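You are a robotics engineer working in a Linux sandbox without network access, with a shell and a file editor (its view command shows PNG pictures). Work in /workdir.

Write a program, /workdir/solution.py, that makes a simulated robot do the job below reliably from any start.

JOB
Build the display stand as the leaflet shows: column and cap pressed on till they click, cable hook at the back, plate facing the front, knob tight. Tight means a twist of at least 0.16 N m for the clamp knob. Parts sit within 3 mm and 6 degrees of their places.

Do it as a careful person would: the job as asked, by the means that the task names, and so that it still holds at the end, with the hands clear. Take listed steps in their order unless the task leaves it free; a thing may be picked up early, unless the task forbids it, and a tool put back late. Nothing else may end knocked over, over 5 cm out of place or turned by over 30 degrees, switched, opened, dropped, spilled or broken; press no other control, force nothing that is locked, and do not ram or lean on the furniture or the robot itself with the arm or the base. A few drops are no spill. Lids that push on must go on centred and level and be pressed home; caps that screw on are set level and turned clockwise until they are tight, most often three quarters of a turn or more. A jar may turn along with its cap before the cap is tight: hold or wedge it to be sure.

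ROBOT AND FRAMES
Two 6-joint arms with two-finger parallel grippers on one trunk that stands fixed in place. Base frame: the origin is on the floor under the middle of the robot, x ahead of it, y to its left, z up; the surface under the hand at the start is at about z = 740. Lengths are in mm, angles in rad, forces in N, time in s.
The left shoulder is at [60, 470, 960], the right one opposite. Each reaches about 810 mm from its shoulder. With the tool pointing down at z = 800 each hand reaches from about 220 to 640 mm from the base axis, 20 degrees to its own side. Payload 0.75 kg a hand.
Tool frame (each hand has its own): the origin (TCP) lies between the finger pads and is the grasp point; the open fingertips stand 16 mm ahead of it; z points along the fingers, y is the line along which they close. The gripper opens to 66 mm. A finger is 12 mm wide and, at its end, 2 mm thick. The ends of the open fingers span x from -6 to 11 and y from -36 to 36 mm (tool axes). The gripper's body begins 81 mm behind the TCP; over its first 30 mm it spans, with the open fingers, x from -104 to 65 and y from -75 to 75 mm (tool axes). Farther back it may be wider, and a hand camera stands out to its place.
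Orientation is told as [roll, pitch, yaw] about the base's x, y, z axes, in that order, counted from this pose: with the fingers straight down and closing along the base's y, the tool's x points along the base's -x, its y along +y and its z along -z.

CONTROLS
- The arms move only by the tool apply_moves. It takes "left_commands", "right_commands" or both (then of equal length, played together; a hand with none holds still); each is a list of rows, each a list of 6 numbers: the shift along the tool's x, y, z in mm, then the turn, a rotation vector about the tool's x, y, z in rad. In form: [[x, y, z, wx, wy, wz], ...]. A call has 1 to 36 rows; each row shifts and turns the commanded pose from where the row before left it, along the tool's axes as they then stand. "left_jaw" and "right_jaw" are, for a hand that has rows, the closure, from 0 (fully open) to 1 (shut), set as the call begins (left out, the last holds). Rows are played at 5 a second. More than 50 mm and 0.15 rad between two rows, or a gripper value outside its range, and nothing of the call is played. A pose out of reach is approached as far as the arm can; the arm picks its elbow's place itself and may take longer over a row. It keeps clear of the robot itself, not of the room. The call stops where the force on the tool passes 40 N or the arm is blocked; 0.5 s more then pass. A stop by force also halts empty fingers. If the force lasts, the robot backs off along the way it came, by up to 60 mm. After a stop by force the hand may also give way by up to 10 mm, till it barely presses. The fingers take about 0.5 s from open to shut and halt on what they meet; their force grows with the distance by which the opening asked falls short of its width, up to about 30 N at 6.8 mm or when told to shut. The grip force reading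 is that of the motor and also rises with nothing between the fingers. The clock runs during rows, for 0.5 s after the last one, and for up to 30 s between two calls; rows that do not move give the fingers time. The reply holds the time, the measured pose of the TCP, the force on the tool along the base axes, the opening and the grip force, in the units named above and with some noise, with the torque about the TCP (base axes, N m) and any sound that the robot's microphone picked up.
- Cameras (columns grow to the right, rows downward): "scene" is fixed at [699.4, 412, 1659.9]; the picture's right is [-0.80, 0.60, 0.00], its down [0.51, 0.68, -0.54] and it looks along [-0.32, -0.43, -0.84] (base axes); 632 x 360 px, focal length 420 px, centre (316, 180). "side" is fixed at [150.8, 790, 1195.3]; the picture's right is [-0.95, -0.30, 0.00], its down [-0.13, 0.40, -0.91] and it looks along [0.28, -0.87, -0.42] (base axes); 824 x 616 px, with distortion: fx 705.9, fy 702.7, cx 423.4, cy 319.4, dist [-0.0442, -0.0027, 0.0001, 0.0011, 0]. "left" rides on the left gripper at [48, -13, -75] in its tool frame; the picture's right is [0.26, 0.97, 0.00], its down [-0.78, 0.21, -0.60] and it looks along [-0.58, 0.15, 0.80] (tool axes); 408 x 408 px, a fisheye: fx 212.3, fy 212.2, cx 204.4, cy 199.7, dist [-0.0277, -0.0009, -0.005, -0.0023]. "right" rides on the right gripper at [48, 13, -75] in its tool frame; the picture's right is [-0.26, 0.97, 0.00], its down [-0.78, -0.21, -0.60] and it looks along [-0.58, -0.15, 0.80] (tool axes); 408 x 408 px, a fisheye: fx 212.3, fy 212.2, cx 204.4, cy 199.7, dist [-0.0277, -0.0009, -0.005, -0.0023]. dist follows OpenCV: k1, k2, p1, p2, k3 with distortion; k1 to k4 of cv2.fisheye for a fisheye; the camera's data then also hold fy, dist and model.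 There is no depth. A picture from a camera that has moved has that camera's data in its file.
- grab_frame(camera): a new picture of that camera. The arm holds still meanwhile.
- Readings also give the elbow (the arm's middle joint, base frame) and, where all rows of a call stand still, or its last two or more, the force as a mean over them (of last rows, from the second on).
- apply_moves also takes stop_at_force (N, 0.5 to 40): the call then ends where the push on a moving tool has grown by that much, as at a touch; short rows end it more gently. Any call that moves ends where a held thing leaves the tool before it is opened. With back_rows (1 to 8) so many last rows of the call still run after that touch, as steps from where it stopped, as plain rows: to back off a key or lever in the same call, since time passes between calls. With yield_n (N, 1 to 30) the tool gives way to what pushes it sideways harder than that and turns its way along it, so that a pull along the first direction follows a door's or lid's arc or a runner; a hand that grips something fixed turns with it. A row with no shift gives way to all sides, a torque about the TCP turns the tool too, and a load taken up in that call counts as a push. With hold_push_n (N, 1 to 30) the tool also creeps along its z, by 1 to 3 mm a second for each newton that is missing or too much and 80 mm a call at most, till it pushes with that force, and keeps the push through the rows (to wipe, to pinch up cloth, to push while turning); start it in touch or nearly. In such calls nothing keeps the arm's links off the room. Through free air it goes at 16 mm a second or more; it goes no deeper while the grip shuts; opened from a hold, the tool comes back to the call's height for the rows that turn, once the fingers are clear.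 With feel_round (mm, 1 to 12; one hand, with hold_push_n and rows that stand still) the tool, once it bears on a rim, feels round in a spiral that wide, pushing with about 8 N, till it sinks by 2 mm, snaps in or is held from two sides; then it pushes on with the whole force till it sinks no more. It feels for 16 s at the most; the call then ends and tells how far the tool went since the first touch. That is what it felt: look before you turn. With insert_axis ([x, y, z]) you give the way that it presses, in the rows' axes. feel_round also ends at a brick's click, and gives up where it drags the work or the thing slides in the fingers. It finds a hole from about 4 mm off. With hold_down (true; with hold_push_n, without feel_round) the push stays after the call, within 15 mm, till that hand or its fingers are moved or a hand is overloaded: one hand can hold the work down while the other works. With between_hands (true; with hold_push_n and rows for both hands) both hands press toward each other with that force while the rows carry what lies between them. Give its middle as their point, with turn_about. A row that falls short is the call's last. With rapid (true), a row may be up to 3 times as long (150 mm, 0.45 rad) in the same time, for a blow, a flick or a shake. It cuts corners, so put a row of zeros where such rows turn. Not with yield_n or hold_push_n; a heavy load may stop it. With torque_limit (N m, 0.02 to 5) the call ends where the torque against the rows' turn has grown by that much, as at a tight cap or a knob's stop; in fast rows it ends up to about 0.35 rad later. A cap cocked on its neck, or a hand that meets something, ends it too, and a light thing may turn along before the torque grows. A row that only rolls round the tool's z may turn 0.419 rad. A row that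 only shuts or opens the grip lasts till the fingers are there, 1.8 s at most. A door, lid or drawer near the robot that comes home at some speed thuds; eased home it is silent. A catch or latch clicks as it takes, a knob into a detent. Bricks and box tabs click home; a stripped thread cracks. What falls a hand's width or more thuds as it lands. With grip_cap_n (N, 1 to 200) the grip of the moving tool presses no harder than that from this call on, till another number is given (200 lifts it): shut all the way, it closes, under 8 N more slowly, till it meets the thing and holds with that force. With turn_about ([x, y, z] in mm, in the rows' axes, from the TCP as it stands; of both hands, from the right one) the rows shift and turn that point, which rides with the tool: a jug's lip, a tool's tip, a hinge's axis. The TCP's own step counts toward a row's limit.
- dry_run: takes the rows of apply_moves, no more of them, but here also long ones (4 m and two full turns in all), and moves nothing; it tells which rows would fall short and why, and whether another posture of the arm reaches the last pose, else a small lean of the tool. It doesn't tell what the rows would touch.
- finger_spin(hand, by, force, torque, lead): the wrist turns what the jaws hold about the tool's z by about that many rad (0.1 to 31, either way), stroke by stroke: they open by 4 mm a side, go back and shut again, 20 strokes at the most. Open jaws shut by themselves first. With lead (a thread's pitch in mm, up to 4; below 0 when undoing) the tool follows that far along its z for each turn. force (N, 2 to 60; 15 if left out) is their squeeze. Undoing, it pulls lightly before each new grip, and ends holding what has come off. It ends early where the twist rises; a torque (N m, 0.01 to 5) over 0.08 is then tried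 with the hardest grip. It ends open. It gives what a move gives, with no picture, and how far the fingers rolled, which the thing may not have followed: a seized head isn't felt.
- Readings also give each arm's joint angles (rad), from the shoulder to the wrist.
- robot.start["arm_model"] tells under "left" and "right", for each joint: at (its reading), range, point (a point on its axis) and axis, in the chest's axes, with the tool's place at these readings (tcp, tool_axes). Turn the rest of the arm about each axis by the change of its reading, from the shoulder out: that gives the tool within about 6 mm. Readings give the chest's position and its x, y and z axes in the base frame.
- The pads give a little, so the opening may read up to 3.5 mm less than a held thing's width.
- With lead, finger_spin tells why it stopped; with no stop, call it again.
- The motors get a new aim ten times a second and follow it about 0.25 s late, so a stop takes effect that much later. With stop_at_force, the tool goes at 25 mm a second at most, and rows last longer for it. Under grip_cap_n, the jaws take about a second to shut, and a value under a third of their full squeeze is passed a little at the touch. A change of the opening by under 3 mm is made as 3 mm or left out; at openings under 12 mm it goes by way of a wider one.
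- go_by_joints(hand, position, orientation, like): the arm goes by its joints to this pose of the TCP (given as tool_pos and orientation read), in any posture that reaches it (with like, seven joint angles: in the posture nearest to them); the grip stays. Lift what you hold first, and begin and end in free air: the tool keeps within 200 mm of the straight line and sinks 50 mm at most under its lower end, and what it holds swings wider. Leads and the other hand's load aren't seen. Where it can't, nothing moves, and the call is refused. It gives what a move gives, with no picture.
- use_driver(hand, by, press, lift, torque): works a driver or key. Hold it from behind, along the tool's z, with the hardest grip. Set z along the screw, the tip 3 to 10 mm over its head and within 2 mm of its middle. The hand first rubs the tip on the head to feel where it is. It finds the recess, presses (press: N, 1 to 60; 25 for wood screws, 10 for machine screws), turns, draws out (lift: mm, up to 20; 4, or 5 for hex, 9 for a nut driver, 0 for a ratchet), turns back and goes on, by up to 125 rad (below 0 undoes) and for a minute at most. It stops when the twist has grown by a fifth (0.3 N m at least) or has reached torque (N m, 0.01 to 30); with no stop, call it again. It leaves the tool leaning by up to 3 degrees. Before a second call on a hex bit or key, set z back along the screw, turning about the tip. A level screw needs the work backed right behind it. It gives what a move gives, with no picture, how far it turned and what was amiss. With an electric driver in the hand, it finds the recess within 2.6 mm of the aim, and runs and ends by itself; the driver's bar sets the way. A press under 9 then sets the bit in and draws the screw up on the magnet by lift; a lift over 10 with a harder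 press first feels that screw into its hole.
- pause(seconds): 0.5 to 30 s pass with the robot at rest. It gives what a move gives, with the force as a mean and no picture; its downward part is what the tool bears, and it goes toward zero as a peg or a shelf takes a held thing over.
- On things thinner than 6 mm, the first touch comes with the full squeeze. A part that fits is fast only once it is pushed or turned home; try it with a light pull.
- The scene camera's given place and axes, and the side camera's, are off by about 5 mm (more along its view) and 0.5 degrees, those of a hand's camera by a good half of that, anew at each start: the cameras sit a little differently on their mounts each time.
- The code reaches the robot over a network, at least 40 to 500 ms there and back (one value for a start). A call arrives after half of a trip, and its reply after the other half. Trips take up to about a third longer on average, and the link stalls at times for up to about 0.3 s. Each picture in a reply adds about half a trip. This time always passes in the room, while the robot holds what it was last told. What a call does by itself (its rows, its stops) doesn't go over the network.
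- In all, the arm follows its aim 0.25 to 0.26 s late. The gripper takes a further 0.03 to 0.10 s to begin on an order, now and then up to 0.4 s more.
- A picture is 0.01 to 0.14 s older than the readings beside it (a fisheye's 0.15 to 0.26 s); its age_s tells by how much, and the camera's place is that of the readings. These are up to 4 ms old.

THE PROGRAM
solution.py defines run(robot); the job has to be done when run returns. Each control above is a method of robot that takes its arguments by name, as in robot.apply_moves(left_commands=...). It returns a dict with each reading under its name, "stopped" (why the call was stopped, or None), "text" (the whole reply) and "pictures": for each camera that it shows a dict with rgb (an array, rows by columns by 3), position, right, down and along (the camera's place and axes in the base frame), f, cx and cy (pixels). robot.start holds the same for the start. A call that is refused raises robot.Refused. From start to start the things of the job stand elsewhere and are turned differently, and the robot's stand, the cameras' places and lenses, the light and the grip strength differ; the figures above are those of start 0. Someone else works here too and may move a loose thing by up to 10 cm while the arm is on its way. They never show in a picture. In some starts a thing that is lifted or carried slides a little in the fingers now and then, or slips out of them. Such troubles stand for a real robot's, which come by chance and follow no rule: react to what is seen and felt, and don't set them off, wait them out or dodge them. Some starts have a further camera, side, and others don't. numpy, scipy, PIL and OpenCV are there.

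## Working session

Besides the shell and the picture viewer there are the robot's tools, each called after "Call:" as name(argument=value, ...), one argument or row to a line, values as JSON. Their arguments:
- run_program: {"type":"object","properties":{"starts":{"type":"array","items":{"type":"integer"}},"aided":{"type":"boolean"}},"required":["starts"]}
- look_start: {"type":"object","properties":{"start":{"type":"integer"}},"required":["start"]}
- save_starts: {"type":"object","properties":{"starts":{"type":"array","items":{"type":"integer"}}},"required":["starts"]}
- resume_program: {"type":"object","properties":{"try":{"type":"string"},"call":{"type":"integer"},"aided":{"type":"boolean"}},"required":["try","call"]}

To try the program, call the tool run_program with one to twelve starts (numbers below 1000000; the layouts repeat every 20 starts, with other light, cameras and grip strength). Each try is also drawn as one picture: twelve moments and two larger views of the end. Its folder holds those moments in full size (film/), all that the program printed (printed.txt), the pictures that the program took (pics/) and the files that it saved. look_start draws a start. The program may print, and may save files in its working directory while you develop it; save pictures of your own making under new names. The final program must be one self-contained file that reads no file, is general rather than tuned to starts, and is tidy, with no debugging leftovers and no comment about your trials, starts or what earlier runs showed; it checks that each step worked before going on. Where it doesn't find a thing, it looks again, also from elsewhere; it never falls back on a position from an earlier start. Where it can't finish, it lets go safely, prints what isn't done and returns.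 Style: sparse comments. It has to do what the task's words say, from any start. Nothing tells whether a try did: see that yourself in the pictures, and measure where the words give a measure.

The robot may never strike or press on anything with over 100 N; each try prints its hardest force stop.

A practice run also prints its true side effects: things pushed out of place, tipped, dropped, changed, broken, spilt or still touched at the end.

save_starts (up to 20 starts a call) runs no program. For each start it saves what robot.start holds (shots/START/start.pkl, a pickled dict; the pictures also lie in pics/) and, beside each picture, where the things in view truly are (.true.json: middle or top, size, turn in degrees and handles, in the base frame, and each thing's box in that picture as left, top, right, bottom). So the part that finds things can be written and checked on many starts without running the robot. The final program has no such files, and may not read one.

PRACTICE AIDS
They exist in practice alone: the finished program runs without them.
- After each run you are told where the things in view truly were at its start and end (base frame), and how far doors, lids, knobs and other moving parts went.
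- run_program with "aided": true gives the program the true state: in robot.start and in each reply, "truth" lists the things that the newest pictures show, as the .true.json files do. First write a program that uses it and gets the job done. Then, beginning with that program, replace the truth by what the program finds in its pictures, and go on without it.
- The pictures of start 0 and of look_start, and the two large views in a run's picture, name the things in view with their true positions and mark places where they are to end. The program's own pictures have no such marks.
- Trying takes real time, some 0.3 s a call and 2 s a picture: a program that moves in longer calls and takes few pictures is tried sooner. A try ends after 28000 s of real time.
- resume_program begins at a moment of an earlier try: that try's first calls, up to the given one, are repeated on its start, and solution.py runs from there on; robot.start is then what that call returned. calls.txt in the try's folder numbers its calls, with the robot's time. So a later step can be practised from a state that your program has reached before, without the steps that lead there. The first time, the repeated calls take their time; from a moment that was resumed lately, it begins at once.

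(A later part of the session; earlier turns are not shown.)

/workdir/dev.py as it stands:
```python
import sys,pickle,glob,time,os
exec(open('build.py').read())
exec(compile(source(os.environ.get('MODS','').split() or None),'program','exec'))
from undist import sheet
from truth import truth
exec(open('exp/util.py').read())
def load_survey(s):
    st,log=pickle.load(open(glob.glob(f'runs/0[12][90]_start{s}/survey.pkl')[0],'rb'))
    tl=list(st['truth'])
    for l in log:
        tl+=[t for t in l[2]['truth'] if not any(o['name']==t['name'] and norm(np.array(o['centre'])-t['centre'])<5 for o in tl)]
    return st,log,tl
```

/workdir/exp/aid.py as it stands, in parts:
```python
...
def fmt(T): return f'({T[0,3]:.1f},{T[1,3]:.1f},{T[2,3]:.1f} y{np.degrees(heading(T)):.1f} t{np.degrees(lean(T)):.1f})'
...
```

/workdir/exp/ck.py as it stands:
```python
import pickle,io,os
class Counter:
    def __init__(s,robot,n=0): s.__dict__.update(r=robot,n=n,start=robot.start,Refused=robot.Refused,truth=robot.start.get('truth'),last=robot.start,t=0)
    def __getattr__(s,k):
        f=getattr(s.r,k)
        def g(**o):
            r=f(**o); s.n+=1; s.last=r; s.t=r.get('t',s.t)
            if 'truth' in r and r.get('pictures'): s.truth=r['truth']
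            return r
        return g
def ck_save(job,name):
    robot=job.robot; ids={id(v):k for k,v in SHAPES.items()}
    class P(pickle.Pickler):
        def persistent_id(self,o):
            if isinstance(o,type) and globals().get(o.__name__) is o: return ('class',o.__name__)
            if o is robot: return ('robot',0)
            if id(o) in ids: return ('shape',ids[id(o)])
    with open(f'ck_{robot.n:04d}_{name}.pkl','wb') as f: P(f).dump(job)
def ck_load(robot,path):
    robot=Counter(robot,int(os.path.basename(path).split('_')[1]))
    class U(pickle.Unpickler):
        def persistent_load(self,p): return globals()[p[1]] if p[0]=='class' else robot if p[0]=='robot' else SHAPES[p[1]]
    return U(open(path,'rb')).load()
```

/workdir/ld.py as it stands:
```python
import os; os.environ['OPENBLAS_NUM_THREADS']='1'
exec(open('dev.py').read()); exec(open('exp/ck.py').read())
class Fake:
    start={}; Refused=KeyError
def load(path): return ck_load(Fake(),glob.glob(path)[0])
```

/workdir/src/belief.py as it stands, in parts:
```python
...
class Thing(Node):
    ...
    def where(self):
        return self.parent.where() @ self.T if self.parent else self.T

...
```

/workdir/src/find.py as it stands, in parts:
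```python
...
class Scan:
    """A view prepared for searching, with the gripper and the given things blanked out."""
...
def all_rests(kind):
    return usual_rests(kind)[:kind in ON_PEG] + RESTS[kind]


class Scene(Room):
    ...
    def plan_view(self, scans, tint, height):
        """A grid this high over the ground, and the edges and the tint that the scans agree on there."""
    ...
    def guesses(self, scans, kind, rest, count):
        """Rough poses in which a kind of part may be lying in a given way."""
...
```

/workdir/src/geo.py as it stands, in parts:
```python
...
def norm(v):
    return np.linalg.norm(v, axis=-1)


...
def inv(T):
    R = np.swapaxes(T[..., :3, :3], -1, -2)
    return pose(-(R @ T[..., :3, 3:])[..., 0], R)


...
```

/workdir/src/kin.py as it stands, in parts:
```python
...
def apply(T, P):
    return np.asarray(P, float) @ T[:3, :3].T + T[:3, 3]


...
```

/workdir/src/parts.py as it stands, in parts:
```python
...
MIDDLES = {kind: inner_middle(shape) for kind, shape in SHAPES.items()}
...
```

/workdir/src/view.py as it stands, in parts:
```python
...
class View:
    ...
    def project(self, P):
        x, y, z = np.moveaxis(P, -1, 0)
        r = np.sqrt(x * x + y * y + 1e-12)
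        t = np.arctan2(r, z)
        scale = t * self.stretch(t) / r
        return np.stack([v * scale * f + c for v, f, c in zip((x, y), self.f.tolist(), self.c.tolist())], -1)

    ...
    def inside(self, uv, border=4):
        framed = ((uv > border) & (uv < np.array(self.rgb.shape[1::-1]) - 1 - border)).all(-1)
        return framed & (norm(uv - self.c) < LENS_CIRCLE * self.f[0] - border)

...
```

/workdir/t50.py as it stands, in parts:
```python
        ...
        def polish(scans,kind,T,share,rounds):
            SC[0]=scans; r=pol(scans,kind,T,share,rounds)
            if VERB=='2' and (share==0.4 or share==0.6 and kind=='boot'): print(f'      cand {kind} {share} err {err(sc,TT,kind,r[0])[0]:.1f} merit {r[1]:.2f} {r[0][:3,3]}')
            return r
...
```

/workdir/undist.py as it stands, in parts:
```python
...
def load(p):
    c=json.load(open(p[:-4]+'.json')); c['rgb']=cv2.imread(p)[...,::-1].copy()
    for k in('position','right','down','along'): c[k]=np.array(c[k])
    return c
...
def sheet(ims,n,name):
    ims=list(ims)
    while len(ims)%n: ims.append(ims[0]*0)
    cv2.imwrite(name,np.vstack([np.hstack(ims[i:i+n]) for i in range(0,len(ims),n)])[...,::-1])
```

```bash
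cd /workdir; cat skim.sh; ls runs | tail -20; grep -n -E "Trouble|>>" runs/032_start100/printed.txt | cut -c1-200 | head -40; grep -n -E "Trouble" runs/032_start*/printed.txt | cut -c1-200
```

```text
for s in "$@"; do echo "=== $s"; grep -E "Trouble|thud|pop|feel|push_home|press_with|find_again|seek|swivel|rake|  put|drag |met something|force|is on\." runs/*_start$s/printed.txt -h | cut -c1-130 | uniq; done
031_start83
031_start85
031_start87
031_start88
031_start90
031_start93
031_start94
031_start99
032_start100
032_start101
032_start103
032_start105
032_start108
032_start109
032_start113
032_start114
032_start116
032_start117
032_start119
032_start79
72:[46]    >> heard: snap
158:[106]    >> heard: thud
159:[106]    >> stopped in row 16 (left hand): the held thing left the tool; the commanded pose is now the measured one
160:Trouble: the spacer slipped out of the fingers.
173:Trouble: the spacer is not on its post.
237:Trouble: the spacer is not on its post.
302:Trouble: the spacer is not on its post.
420:Trouble: the arm is not where it was.
477:[346]    >> the right tool went since the first touch: [-0.2, 0.2, -29.6]
478:[346]    >> stopped in row 2 (right hand): it sank and bears again, or is held from two sides; the commanded pose is now the measured one
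586:[420]    >> the left tool went since the first touch: [0.6, 3.8, -3.4]
596:[430]    >> heard: snap
690:[505]    >> stopped in row 18 (right hand): the torque grew by the amount asked; the commanded pose is now the measured one
739:[547]    >> stopped in row 18 (right hand): the torque grew by the amount asked; the commanded pose is now the measured one
runs/032_start100/printed.txt:160:Trouble: the spacer slipped out of the fingers.
runs/032_start100/printed.txt:173:Trouble: the spacer is not on its post.
runs/032_start100/printed.txt:237:Trouble: the spacer is not on its post.
runs/032_start100/printed.txt:302:Trouble: the spacer is not on its post.
runs/032_start100/printed.txt:420:Trouble: the arm is not where it was.
runs/032_start101/printed.txt:134:Trouble: the boot has shifted in the fingers.
runs/032_start103/printed.txt:369:Trouble: no free way for the right arm.
runs/032_start109/printed.txt:351:Trouble: the cap is not where it was.
runs/032_start109/printed.txt:403:Trouble: the cap has shifted in the fingers.
runs/032_start113/printed.txt:436:Trouble: the arm has shifted in the fingers.
runs/032_start113/printed.txt:604:Trouble: the cap has shifted in the fingers.
runs/032_start113/printed.txt:612:Trouble: the cap has shifted in the fingers.
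runs/032_start114/printed.txt:446:Trouble: no free way for the right arm.
runs/032_start116/printed.txt:147:Trouble: the boot has shifted in the fingers.
runs/032_start116/printed.txt:413:Trouble: the cap has shifted.
runs/032_start116/printed.txt:421:Trouble: the cap has shifted.
runs/032_start116/printed.txt:441:Trouble: the cap has shifted in the fingers.
runs/032_start116/printed.txt:449:Trouble: the cap has shifted in the fingers.
runs/032_start116/printed.txt:470:Trouble: the cap did not go in straight.
runs/032_start116/printed.txt:477:Trouble: the cap slipped out of the fingers.
runs/032_start116/printed.txt:504:Trouble: the foot is not where it was.
runs/032_start116/printed.txt:546:Trouble: the cap is not on its post.
runs/032_start116/printed.txt:609:Trouble: the cap is not on its post.
runs/032_start117/printed.txt:276:Trouble: the spacer slipped out of the fingers.
runs/032_start119/printed.txt:397:Trouble: the washer has shifted in the fingers.
runs/032_start119/printed.txt:417:Trouble: the washer has shifted in the fingers.
```

```bash
cd /workdir; cat rp.py; cat t52.py; cat t44.py | head -60; cat t21.py | head -40
```

```text
exec(open('ld.py').read())
import undist
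def picture(run,n):
    d=glob.glob(f'runs/{run}*')[0]
    grabs=[int(l.split()[0]) for l in open(d+'/calls.txt') if 'grab_frame' in l]
    F=[f for f in sorted(glob.glob(d+'/pics/*.png'),key=lambda f:int(f.split('/')[-1].split('_')[0])) if not f.split('/')[-1].startswith('000_')]
    f=F[grabs.index(n)]; return f.split('_')[-1][:-4],undist.load(f)
def at(job,run,n):
    name,pic=picture(run,n); arm=[a for a in job.arms if a.name==name][0]
    arm.angles=inverse(name,camera_pose(pic)@inv(arm.given_mount))
    job.robot.__dict__['grab_frame']=lambda camera:{'pictures':{name:pic}}
    return arm
src=open('exp/dbg.py').read()
exec(src[src.index('def fmt'):src.index('def snap')])
def draw(view,things,scale=2): return overlay(view,[(t.shape,inv(view.node.T)@t.where(),[(o.shape,o.where()) for o in things if o is not t]) for t in things],scale)
exec(open('t44.py').read().split("if __name__=='__main__':\n  ims")[0])
from undist import sheet
job=load('runs/032_start116/ck_0301_cap.pkl'); arm=job.holder(); part=arm.held; view=job.views[-1]; sc=job.scene
T0=part.T; print(arm.name,arm.calibrated,f6(difference(arm.given_mount,arm.mount.T)),job.belief.sigma(arm.mount.guess()),job.belief.sigma(part.guess()))
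print('camera vs hand',f6(difference(view.node.T,arm.where()@arm.mount.T)))
scan=Scan(view); hand=arm.where(); ims=[draw(view,[part])]
res=[]; before=job.belief.save()
for dx in np.arange(-8,8.1,2):
  for dz in np.arange(-8,8.1,4):
    job.belief.restore(before); part.T=pose([dx,0,dz])@T0
    part.loosen(IN_HAND,inv(part.T)@pose(PAD)); s=sc.sight(view,part); job.belief.update([s],FINE)
    r=Pattern([scan],'cap',part.where()).rate(part.where()[None])[0]
    res.append((s.score,s.count,s.support,r,part.T))
for sco,c,su,r,T in sorted(res,key=lambda r:-r[0])[:45:3]: print(f'{sco:.2f} count {c:.0f} merit {su-0.2*c:.0f} rate {r} {r@MERIT:.2f}',f6(difference(pose(),T@inv(T0))), (T[:3,3]-T0[:3,3]).round(1))
part.T=max(res,key=lambda r:r[0])[4]; ims.append(draw(view,[part]))
ims.append(cv2.resize((255*(view.rgb/255.)**0.6).astype(np.uint8),None,fx=2,fy=2,interpolation=cv2.INTER_CUBIC))
sheet([cv2.resize(i[200:450,280:560],None,fx=2,fy=2) for i in ims],3,'pics/a.png')
job.belief.restore(before)
_ab=Belief.absorb
def ab(s,sights,*a,**k):
    r=_ab(s,sights,*a,**k); x=sights[0]; print(f'    score {x.score:.2f} count {x.count:.0f} support {x.support:.0f} merit {x.support-0.2*x.count:.0f}',(part.T[:3,3]-T0[:3,3]).round(1),f6(difference(T0,part.T))); return r
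Belief.absorb=ab; print(sc.refit(view,part))
exec(open('t21.py').read().split("if __name__")[0])
import time
def prep(run,n):
    cks=sorted((int(f.split('_')[-2]),f) for f in glob.glob(f'runs/{run}/ck_*.pkl'))
    job=load([f for k,f in cks if k<n][-1])
    for a in job.arms: a.adrift=False
    arm=at2(job,run,n)
    job.robot.__dict__['grab_frame']=(lambda f:lambda camera:dict(f(camera),text=''))(job.robot.grab_frame)
    return job,arm
if __name__=='__main__':
  ims=[]
  _ab=Belief.absorb
  for run,n in (('029_start46',100),('029_start44',286)):
    job,arm=prep(run,n); part=arm.held; T0=part.T
    view=job.shoot(arm)
    job.belief.absorb([job.scene.sight(view,t) for t in job.scene.things if t is not part])
    ims.append(draw(view,[part]))
    def ab(s,sights,*a,**k):
        r=_ab(s,sights,*a,**k); x=sights[0]; print(f'  score {x.score:.2f} count {x.count:.0f} support {x.support:.0f} merit {x.support-0.2*x.count:.0f}',f6(difference(T0,part.T))); return r
    Belief.absorb=ab
    print(job.scene.refit(view,part)); Belief.absorb=_ab
    ims.append(draw(view,[part]))
  from undist import sheet
  sheet([i[100:500,150:650] for i in ims],2,'pics/a.png')
# dataset: states just before choose_fit
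exec(open('rp.py').read())
import re
def cases():
    for d in sorted(glob.glob('runs/025_start*')):
        run=d.split('/')[1]
        cks=sorted((int(f.split('_')[-2]),f) for f in glob.glob(d+'/ck_*.pkl'))
        last=None
        for l in open(d+'/printed.txt'):
            m=re.match(r'\[(\d+)\]     seen on post (\w+) ([\d.]+) (\(.*?\)) ?(.*)',l)
            if m:
                n=int(m[1]); c=[x for x in cks if x[0]<n][-1]
                yield run,n,m[2],float(m[3]),m[4],m[5],c
def prepare(run,n,ck):
    job=load(ck)
    for a in job.arms: a.calibrated=True; a.adrift=False
    arm=at(job,run+'/',n) if 0 else at2(job,run,n)
    if arm.partner.held is None: arm.partner.angles=posture(arm.partner,*PARK); arm.partner.reading=forward(arm.partner.name,arm.partner.angles)
    arm.width=OPEN
    return job,arm
def at2(job,run,n):
    d='runs/'+run
    grabs=[int(l.split()[0]) for l in open(d+'/calls.txt') if 'grab_frame' in l]
    F=[f for f in sorted(glob.glob(d+'/pics/*.png'),key=lambda f:int(f.split('/')[-1].split('_')[0])) if not f.split('/')[-1].startswith('000_')]
    f=F[grabs.index(n)]; name,pic=f.split('_')[-1][:-4],undist.load(f)
    arm=[a for a in job.arms if a.name==name][0]
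    arm.angles=inverse(name,camera_pose(pic)@inv(arm.given_mount))
    job.robot.__dict__['grab_frame']=lambda camera:{'pictures':{name:pic}}
    return arm
if __name__=='__main__':
    for c in cases(): print(*c[:6],c[6][0])
```

```bash
cd /workdir; grep -v -E " learn |anchor" runs/032_start100/printed.txt | sed -n 95,215p | cut -c1-190
```

```text
[98]     refit spacer 0.71 moved [-0.1 -0.3 -0.0 0.0 -0.0 0.1]
[100]     refit spacer 0.64 moved [-0.5 -0.2 -0.0 -0.0 -0.1 -0.3]
[101]     settle 0.9 in 1 calls [1.0 0.0 0.4 0.0 0.3 -0.4]
[102]     settle 0.9 in 0 calls [-0.5 0.7 0.4 0.2 0.0 0.0]
[103]     grip 0 -> 44.0
[105]     refit spacer 0.60 moved [0.4 -0.3 0.3 -0.1 -1.6 0.3]
[105]   picked width 44.0 off [-0.1 0.2 -0.4 -0.2 1.4 -0.1]
[105] == spacer real 818 sim 240
[105]   install spacer left low 36 entry 166 tilt 31
[106]    >> heard: thud
[106]    >> stopped in row 16 (left hand): the held thing left the tool; the commanded pose is now the measured one
Trouble: the spacer slipped out of the fingers.
[107] == spacer real 837 sim 246
[107]   seek spacer
[107] == spacer real 837 sim 246
[110]     refit foot 0.84 moved [-0.2 -0.2 -0.0 0.0 0.0 -0.1]
[110]     seen on post spacer 0.00 (0.0,0.0,33.8 y0.0 t0.0) true[284.0, 234.0, 768.0] y-254 t94 mine[407. -17. 813.]
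[112]     refit foot 0.86 moved [-0.2 0.4 -0.1 -0.0 -0.0 -0.2]
[112]     seen on post spacer 0.00 (0.0,0.0,33.8 y0.0 t0.0) true[284.0, 234.0, 768.0] y-254 t94 mine[407. -16. 813.]
[114]     refit foot 0.83 moved [-0.0 -0.5 -0.0 0.0 0.0 0.0]
[114]     seen on post spacer 0.00 (0.0,0.0,33.8 y0.0 t0.0) true[284.0, 234.0, 768.0] y-254 t94 mine[407. -16. 813.]
Trouble: the spacer is not on its post.
[114] == spacer real 886 sim 265
[114]   seek spacer
[138]   find ['spacer'] 12 views; missing ['spacer']
[138]   find ['spacer'] 12 views; missing ['spacer']
[138]   find ['spacer'] 12 views; missing ['spacer']
[155]   find ['spacer'] 20 views; missing ['spacer']
[155]   find ['spacer'] 20 views; missing ['spacer']
[155]   find ['spacer'] 20 views; missing ['spacer']
[155] == spacer real 1080 sim 352
[155]   seek spacer
[155] == spacer real 1080 sim 352
[157]     refit foot 0.82 moved [-0.2 -0.0 0.0 -0.0 -0.0 0.1]
[157]     seen on post spacer 0.00 (0.0,0.0,33.8 y0.0 t0.0) true[284.0, 234.0, 768.0] y-254 t94 mine[407. -16. 813.]
[160]     refit foot 0.83 moved [0.2 0.0 0.0 0.0 0.0 -0.1]
[160]     seen on post spacer 0.00 (0.0,0.0,33.8 y0.0 t0.0) true[284.0, 234.0, 768.0] y-254 t94 mine[407. -16. 813.]
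[163]     refit foot 0.80 moved [-0.2 -0.1 -0.0 0.0 -0.0 0.0]
[163]     seen on post spacer 0.00 (0.0,0.0,33.8 y0.0 t0.0) true[284.0, 234.0, 768.0] y-254 t94 mine[406. -16. 813.]
Trouble: the spacer is not on its post.
[163] == spacer real 1145 sim 385
[163]   seek spacer
[181]   find ['spacer'] 8 views; missing ['spacer']
[181]   find ['spacer'] 8 views; missing ['spacer']
[181]   find ['spacer'] 8 views; missing ['spacer']
[205]   find ['spacer'] 19 views; missing ['spacer']
[205]   find ['spacer'] 19 views; missing ['spacer']
[205]   find ['spacer'] 19 views; missing ['spacer']
[205] == spacer real 1332 sim 474
[205]   seek spacer
[205] == spacer real 1332 sim 474
[207]     refit foot 0.87 moved [0.0 -0.2 -0.0 -0.0 -0.0 0.1]
[207]     seen on post spacer 0.00 (0.0,0.0,33.8 y0.0 t0.0) true[284.0, 234.0, 768.0] y-254 t94 mine[406. -16. 813.]
[210]     refit foot 0.85 moved [0.3 0.2 0.0 -0.0 0.0 -0.1]
[210]     seen on post spacer 0.00 (0.0,0.0,33.8 y0.0 t0.0) true[284.0, 234.0, 768.0] y-254 t94 mine[407. -17. 813.]
[213]     refit foot 0.81 moved [-0.3 -0.1 -0.0 0.0 -0.0 0.1]
[213]     seen on post spacer 0.00 (0.0,0.0,33.8 y0.0 t0.0) true[284.0, 234.0, 768.0] y-254 t94 mine[406. -16. 813.]
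Trouble: the spacer is not on its post.
[233]   find ['cap', 'knob', 'arm', 'plate'] 9 views; missing []
[233]   find ['spacer', 'washer'] 9 views; missing ['washer']
[233]   find ['washer'] 9 views; missing []
[233] == spacer real 1496 sim 548
[233]   seek spacer
[255]   find ['spacer'] 10 views; missing []
[255] == spacer real 1618 sim 610
[255]   reach left spacer at (415.9,348.8,739.9 y-106.2 t0.1) tilt 30 q [ 0.6   0.57  1.92 -0.67  0.94  2.31] true[416.0, 352.0, 757.0] y74 t0 mine[416. 349. 757.]
[258]     refit spacer 0.74 moved [-0.3 -0.1 0.0 -0.0 -0.1 -0.1]
[260]     refit spacer 0.59 moved [-0.3 0.0 -0.0 -0.0 -0.0 -0.3]
[260]     settle 1.5 in 0 calls [1.4 0.3 -0.5 -0.2 -0.1 -0.4]
[261]     settle 1.8 in 0 calls [-0.1 1.6 0.8 -0.2 -0.2 -0.2]
[262]     grip 0 -> 44.0
[264]     refit spacer 0.58 moved [0.1 -0.3 0.6 -0.4 -1.5 0.4]
[264]      on seat [362.4 43.6 -12.8 2.5 -1.1 172.2]
[264]   picked width 44.0 off [-0.6 0.0 -1.0 -0.5 1.6 -0.1]
[264] == spacer real 1657 sim 628
[264]   install spacer left low 36 entry 166 tilt 32
[267]     refit spacer 0.51 moved [-0.1 -0.0 -0.1 0.1 0.3 0.0]
[267]     refit foot 0.88 moved [0.2 0.2 -0.0 -0.0 -0.0 -0.1]
[267]      on seat [2.3 1.3 176.5 0.4 -0.9 0.4]
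[268]     settle 0.6 in 1 calls [-0.6 0.3 -0.8 -0.2 0.1 -0.2]
[270]     refit spacer 0.53 moved [-0.1 -0.0 -0.0 0.0 0.0 0.0]
[270]      on seat [-0.9 0.1 154.8 0.1 0.0 0.2]
[272]     exert 6 d [-0.3 -1.1  7.4] F [-4.7, 5.7, 13.6]
[273]     exert 12 d [-0.4 -1.4  5.7] F [-6.5, 8.9, 18.0]
[275]     grip 58 -> 58.1
[275]     withdraw left
[276] == spacer real 1746 sim 655
[278]     refit foot 0.87 moved [0.2 0.4 0.1 0.0 0.1 -0.1]
[278]     seen on post spacer 1.00 (-0.0,-0.1,33.9 y0.1 t0.2) true[409.0, -13.0, 813.0] y-97 t0 mine[407. -16. 814.]
The spacer is on.
[278] == spacer real 1751 sim 657
[278]   reach left spacer at (279.1,248.6,767.4 y177.8 t86.5) tilt 43 q [ 1.04  0.75  1.65 -0.37  1.44 -0.07] true[284.0, 234.0, 768.0] y-254 t94 mine[284. 232. 768.]
[280]     refit spacer 0.55 moved [0.2 0.4 -0.2 0.8 0.3 1.2]
[282]     refit spacer 0.56 moved [0.0 -0.1 -0.0 -0.2 0.2 0.3]
[282]     settle 1.9 in 0 calls [-0.4 -0.5 2.7 0.3 0.4 0.2]
[283]     settle 0.8 in 0 calls [0.1 -0.3 -0.9 0.2 -0.3 -0.1]
[284]     grip 0 -> 44.0
[286]     refit spacer 0.58 moved [1.0 -0.0 -0.0 -0.0 -0.2 0.2]
[286]   picked width 44.0 off [0.7 0.0 0.2 -0.2 0.5 -0.1]
[286] == spacer real 1781 sim 672
[286]   install spacer left low 0 entry 131 tilt 45
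[288]     refit spacer 0.55 moved [-0.2 -0.1 -5.1 0.2 -2.1 -0.1]
[288]     refit foot 0.85 moved [-0.1 0.1 -0.1 -0.0 -0.1 0.0]
[288]      on seat [-0.1 1.5 141.0 0.5 -2.3 -0.1]
[291]     settle 0.4 in 3 calls [0.2 0.2 0.7 -0.1 0.4 -0.3]
[293]     refit spacer 0.48 moved [-0.0 -0.0 -0.1 0.0 -0.1 0.1]
[293]      on seat [1.3 0.2 122.7 -0.1 -0.1 0.1]
[296]     grip 58 -> 58.1
[296]     withdraw left
[297] == spacer real 1848 sim 697
[299]     refit foot 0.85 moved [-0.0 -0.1 -0.0 0.0 -0.0 -0.0]
[299]     seen on post spacer 1.00 (-0.1,0.1,68.7 y-0.0 t0.5) true[410.0, -13.0, 848.0] y82 t180 mine[407. -16. 848.]
The spacer is on.
[299] == arm real 1854 sim 700
[299]   reach right arm at (408.0,-462.9,740.0 y123.7 t0.1) tilt 8 q [ 0.19  0.35  2.23 -0.23  0.5   1.39] true[398.0, -435.0, 779.0] y-236 t0 mine[ 392. -438.  780.]
[302]     refit arm 0.00 moved [0.0 0.0 0.0 0.0 0.0 0.0]
Trouble: the arm is not where it was.
[302]   find_again arm
[304]     refit arm 0.00 moved [0.0 0.0 0.0 0.0 0.0 0.0]
[329]   find ['arm'] 12 views; missing []
[329] == arm real 1976 sim 761
```

```bash
cd /workdir; ls runs/032_start100/*.pkl | tr '\n' ' '; cat ld.py; cat > t53.py <<'E'
exec(open('t44.py').read().split("if __name__=='__main__':\n  ims")[0])
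from undist import sheet
job=load('runs/032_start100/ck_0155_spacer.pkl'); sc=job.scene; views=job.views
print(len(views)); 
for t in sc.things: print(t.kind,fmt(t.where()))
print('board frame',apply(inv(sc.board.T),[284,234,768]))
scans=[Scan(v,sc.things[1:]) for v in views]
for rest in all_rests('spacer'):
    print('rest',fmt(rest))
    for T in sc.guesses(scans,'spacer',rest,8):
        T2,m=sc.polish(scans,'spacer',T,0.6,1)
        print('  ',apply(T,MIDDLES['spacer']).round(),f'{m:.2f}')
ims=[]
for v in views:
    P=apply(inv(v.node.T),[284,234,768]); uv=v.project(P)
    if v.inside(uv[None])[0]:
        u,w=uv.astype(int); im=np.pad(v.rgb,((60,60),(60,60),(0,0)))[w:w+120,u:u+120]; ims.append(cv2.resize(im,None,fx=2.5,fy=2.5,interpolation=cv2.INTER_CUBIC))
sheet(ims,5,'pics/a.png')
E
python3 t53.py
```

```text
runs/032_start100/ck_0026_column.pkl runs/032_start100/ck_0034_column.pkl runs/032_start100/ck_0050_boot.pkl runs/032_start100/ck_0050_column.pkl runs/032_start100/ck_0060_boot.pkl runs/032_start100/ck_0069_boot.pkl runs/032_start100/ck_0071_clip.pkl runs/032_start100/ck_0081_clip.pkl runs/032_start100/ck_0093_clip.pkl runs/032_start100/ck_0096_spacer.pkl runs/032_start100/ck_0105_spacer.pkl runs/032_start100/ck_0107_spacer.pkl runs/032_start100/ck_0114_spacer.pkl runs/032_start100/ck_0155_spacer.pkl runs/032_start100/ck_0163_spacer.pkl runs/032_start100/ck_0205_spacer.pkl runs/032_start100/ck_0233_spacer.pkl runs/032_start100/ck_0255_spacer.pkl runs/032_start100/ck_0264_spacer.pkl runs/032_start100/ck_0276_spacer.pkl runs/032_start100/ck_0278_spacer.pkl runs/032_start100/ck_0286_spacer.pkl runs/032_start100/ck_0297_spacer.pkl runs/032_start100/ck_0299_arm.pkl runs/032_start100/ck_0329_arm.pkl runs/032_start100/ck_0337_arm.pkl runs/032_start100/ck_0351_arm.pkl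 runs/032_start100/ck_0353_washer.pkl runs/032_start100/ck_0366_washer.pkl runs/032_start100/ck_0379_washer.pkl runs/032_start100/ck_0381_plate.pkl runs/032_start100/ck_0392_plate.pkl runs/032_start100/ck_0403_plate.pkl runs/032_start100/ck_0405_cap.pkl runs/032_start100/ck_0414_cap.pkl runs/032_start100/ck_0434_cap.pkl runs/032_start100/ck_0434_knob.pkl runs/032_start100/ck_0447_knob.pkl runs/032_start100/ck_0456_knob.pkl runs/032_start100/ck_0510_knob.pkl runs/032_start100/ck_0538_knob.pkl runs/032_start100/ck_0552_knob.pkl import os; os.environ['OPENBLAS_NUM_THREADS']='1'
exec(open('dev.py').read()); exec(open('exp/ck.py').read())
class Fake:
    start={}; Refused=KeyError
def load(path): return ck_load(Fake(),glob.glob(path)[0])
20
board (442.3,-43.4,748.2 y179.5 t0.0)
foot (406.5,-16.4,748.0 y-98.1 t0.0)
cap (354.8,150.5,748.3 y-175.5 t0.0)
knob (432.1,-312.0,747.9 y-160.3 t0.0)
arm (408.0,-463.2,740.1 y123.7 t0.1)
plate (526.4,-234.5,786.1 y179.6 t3.0)
spacer (416.3,348.8,740.0 y-106.5 t0.0)
washer (530.4,-330.4,754.0 y-164.2 t5.3)
boot (406.5,-16.4,762.0 y-98.1 t0.0)
clip (406.5,-16.4,781.8 y-98.1 t0.1)
column (406.5,-16.4,762.0 y-98.1 t0.0)
spacer (406.5,-16.4,795.8 y-98.1 t0.0)
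board frame [ 160.51 -276.13   19.74]
rest (-0.3,-0.1,0.0 y0.0 t0.0)
   [413. 354. 757.] 0.36
   [413. 339. 757.] 0.35
   [ 419. -462.  757.] 0.28
   [ 504. -265.  765.] 0.25
   [603. 379. 757.] 0.33
   [ 356. -441.  757.] 0.26
   [404. 300. 758.] 0.38
   [ 413. -447.  757.] 0.24
rest (17.4,-0.1,22.5 y0.0 t90.0)
   [416. 351. 763.] 0.39
   [416. 351. 763.] 0.39
   [413. 336. 763.] 0.36
   [413. 336. 763.] 0.36
   [419. 351. 763.] 0.36
   [419. 351. 763.] 0.35
   [425. 348. 763.] 0.33
   [425. 348. 763.] 0.32
```

View /workdir/pics/a.png

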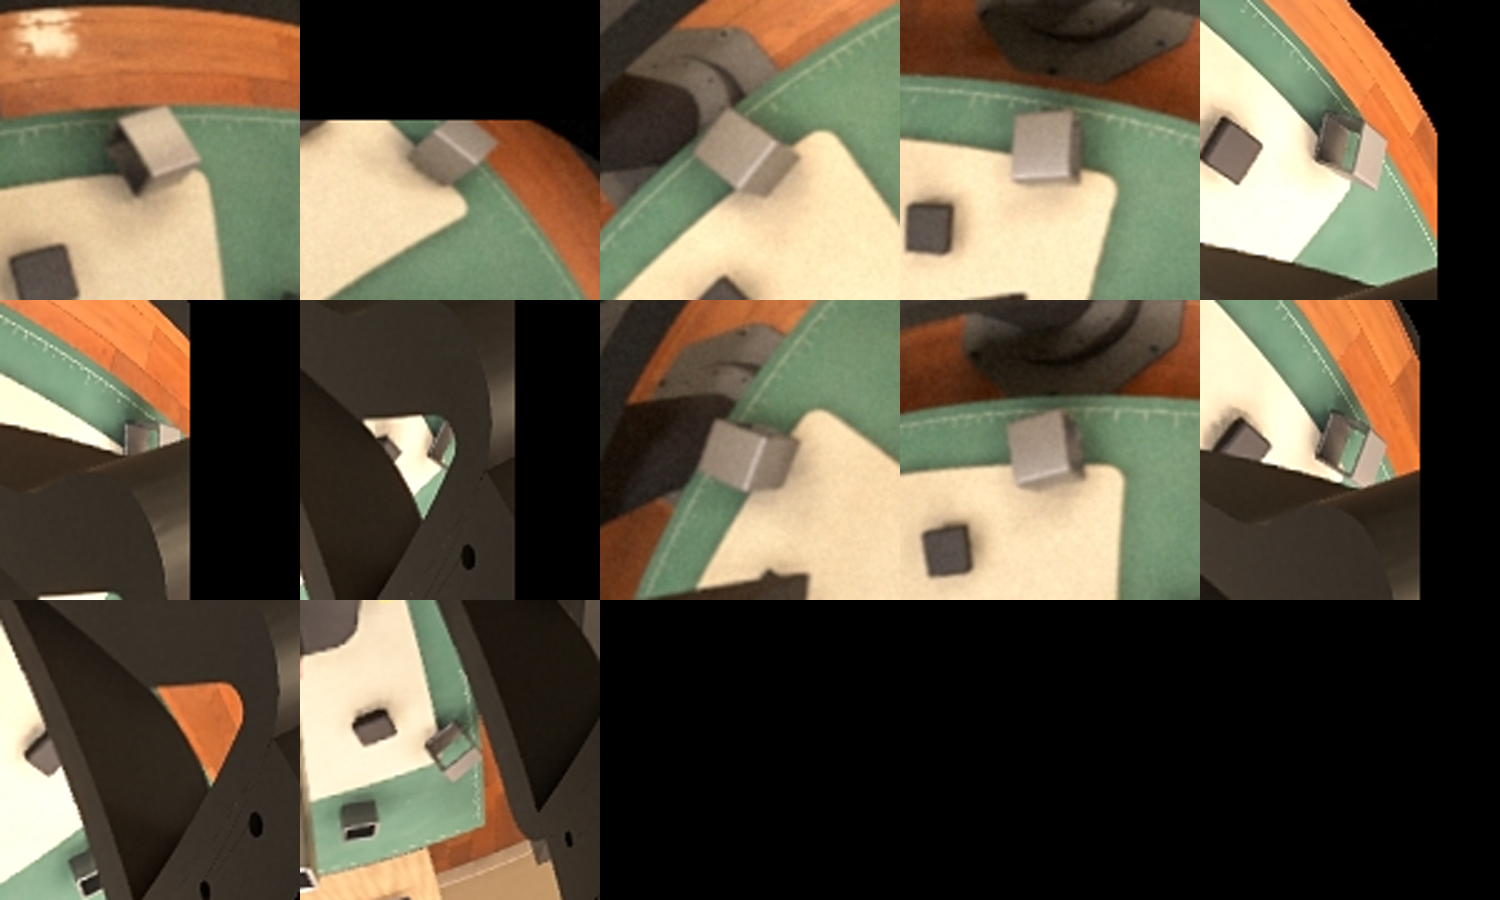

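```bash
cd /workdir; cat > t53.py <<'E'
exec(open('t44.py').read().split("if __name__=='__main__':\n  ims")[0])
from undist import sheet
for ck in ('0155','0205'):
  job=load(f'runs/032_start100/ck_{ck}_spacer.pkl'); sc=job.scene; views=job.views
  scans=[Scan(v,sc.things[1:]) for v in views]
  for rest in all_rests('spacer'):
    print('rest',fmt(rest))
    for i,T in enumerate(sc.guesses(scans,'spacer',rest,200)):
        p=apply(T,MIDDLES['spacer'])
        if norm(p[:2]-[284,234])<20:
            T2,m=sc.polish(scans,'spacer',T,0.6,1); T3,m3=sc.polish(scans,'spacer',T2,1,4)
            print('  ',i,p.round(),fmt(T),f'{m:.2f} {m3:.2f}',fmt(T3))
pts,e,own=sc.plan_view(scans,'grey',45)
im=np.concatenate([np.clip(e*600+60,0,255),own*255],0).astype(np.uint8)
cv2.imwrite('pics/a.png',cv2.resize(im,None,fx=3,fy=3,interpolation=cv2.INTER_NEAREST))
E
python3 t53.py
```

```text
rest (-0.3,-0.1,0.0 y0.0 t0.0)
   17 [277. 229. 758.] (277.7,229.1,741.1 y-169.2 t0.0) 0.49 0.53 (284.4,236.4,749.5 y-169.4 t15.6)
   24 [293. 244. 761.] (292.6,244.1,743.6 y-101.7 t0.0) 0.32 0.44 (285.1,229.8,747.3 y-91.6 t11.7)
   33 [274. 229. 758.] (274.4,229.2,740.8 y-101.7 t0.0) 0.43 0.44 (281.1,229.2,744.1 y-97.0 t4.7)
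rest (17.4,-0.1,22.5 y0.0 t90.0)
   45 [280. 232. 764.] (275.3,248.5,764.0 y-119.2 t90.0) 0.60 0.65 (278.7,248.8,767.1 y174.5 t86.4)
   58 [280. 232. 764.] (285.7,215.3,764.0 y-119.2 t90.0) 0.60 0.66 (286.9,214.2,768.8 y174.0 t94.8)
   93 [278. 247. 764.] (275.6,229.6,763.5 y-119.2 t90.0) 0.38 0.48 (282.7,214.4,764.8 y18.1 t90.7)
   165 [302. 235. 768.] (284.5,231.3,768.0 y-119.2 t90.0) 0.36 0.47 (269.5,230.9,759.7 y-156.1 t77.2)
   182 [298. 232. 768.] (315.6,235.2,767.4 y-119.2 t90.0) 0.41 0.49 (302.5,239.5,767.1 y-148.1 t101.9)
   192 [283. 223. 765.] (271.6,210.1,764.4 y-119.2 t90.0) 0.42 0.42 (271.5,213.7,762.8 y11.2 t93.8)
rest (-0.3,-0.1,0.0 y0.0 t0.0)
   10 [277. 229. 758.] (277.7,229.1,741.1 y-169.2 t0.0) 0.50 0.54 (277.6,222.6,751.2 y-167.3 t14.9)
rest (17.4,-0.1,22.5 y0.0 t90.0)
   8 [280. 232. 764.] (285.6,215.3,764.0 y-136.3 t90.0) 0.60 0.65 (288.1,213.9,770.6 y162.3 t97.1)
   9 [280. 232. 764.] (275.3,248.5,764.0 y-136.3 t90.0) 0.61 0.65 (278.2,247.1,764.8 y161.2 t83.4)
   30 [265. 232. 763.] (248.1,232.3,762.7 y-136.3 t90.0) 0.42 0.47 (256.9,230.7,759.9 y-115.0 t89.6)
   32 [265. 232. 763.] (282.9,231.8,762.7 y-136.3 t90.0) 0.42 0.46 (292.6,222.1,761.7 y-142.0 t92.5)
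   81 [290. 244. 766.] (275.3,233.8,765.5 y-136.3 t90.0) 0.40 0.43 (266.2,219.0,766.0 y-83.5 t88.6)
   95 [290. 244. 766.] (303.8,253.9,765.5 y-136.3 t90.0) 0.40 0.44 (292.4,236.1,762.2 y101.3 t85.9)
   96 [299. 238. 768.] (315.6,241.2,767.4 y-136.3 t90.0) 0.39 0.48 (303.5,235.1,771.0 y140.5 t102.4)
   98 [289. 232. 766.] (272.1,232.1,765.5 y-136.3 t90.0) 0.41 0.46 (262.3,229.3,762.3 y114.3 t84.4)
   117 [277. 220. 764.] (265.6,207.2,763.6 y-136.3 t90.0) 0.42 0.44 (270.7,214.3,759.0 y-74.8 t88.2)
   132 [271. 226. 763.] (283.2,238.8,763.0 y-136.3 t90.0) 0.40 0.43 (294.7,239.6,764.7 y-89.4 t91.4)
   163 [290. 253. 766.] (298.5,267.8,765.3 y-136.3 t90.0) 0.30 0.37 (293.8,246.5,764.9 y-56.3 t93.6)
```

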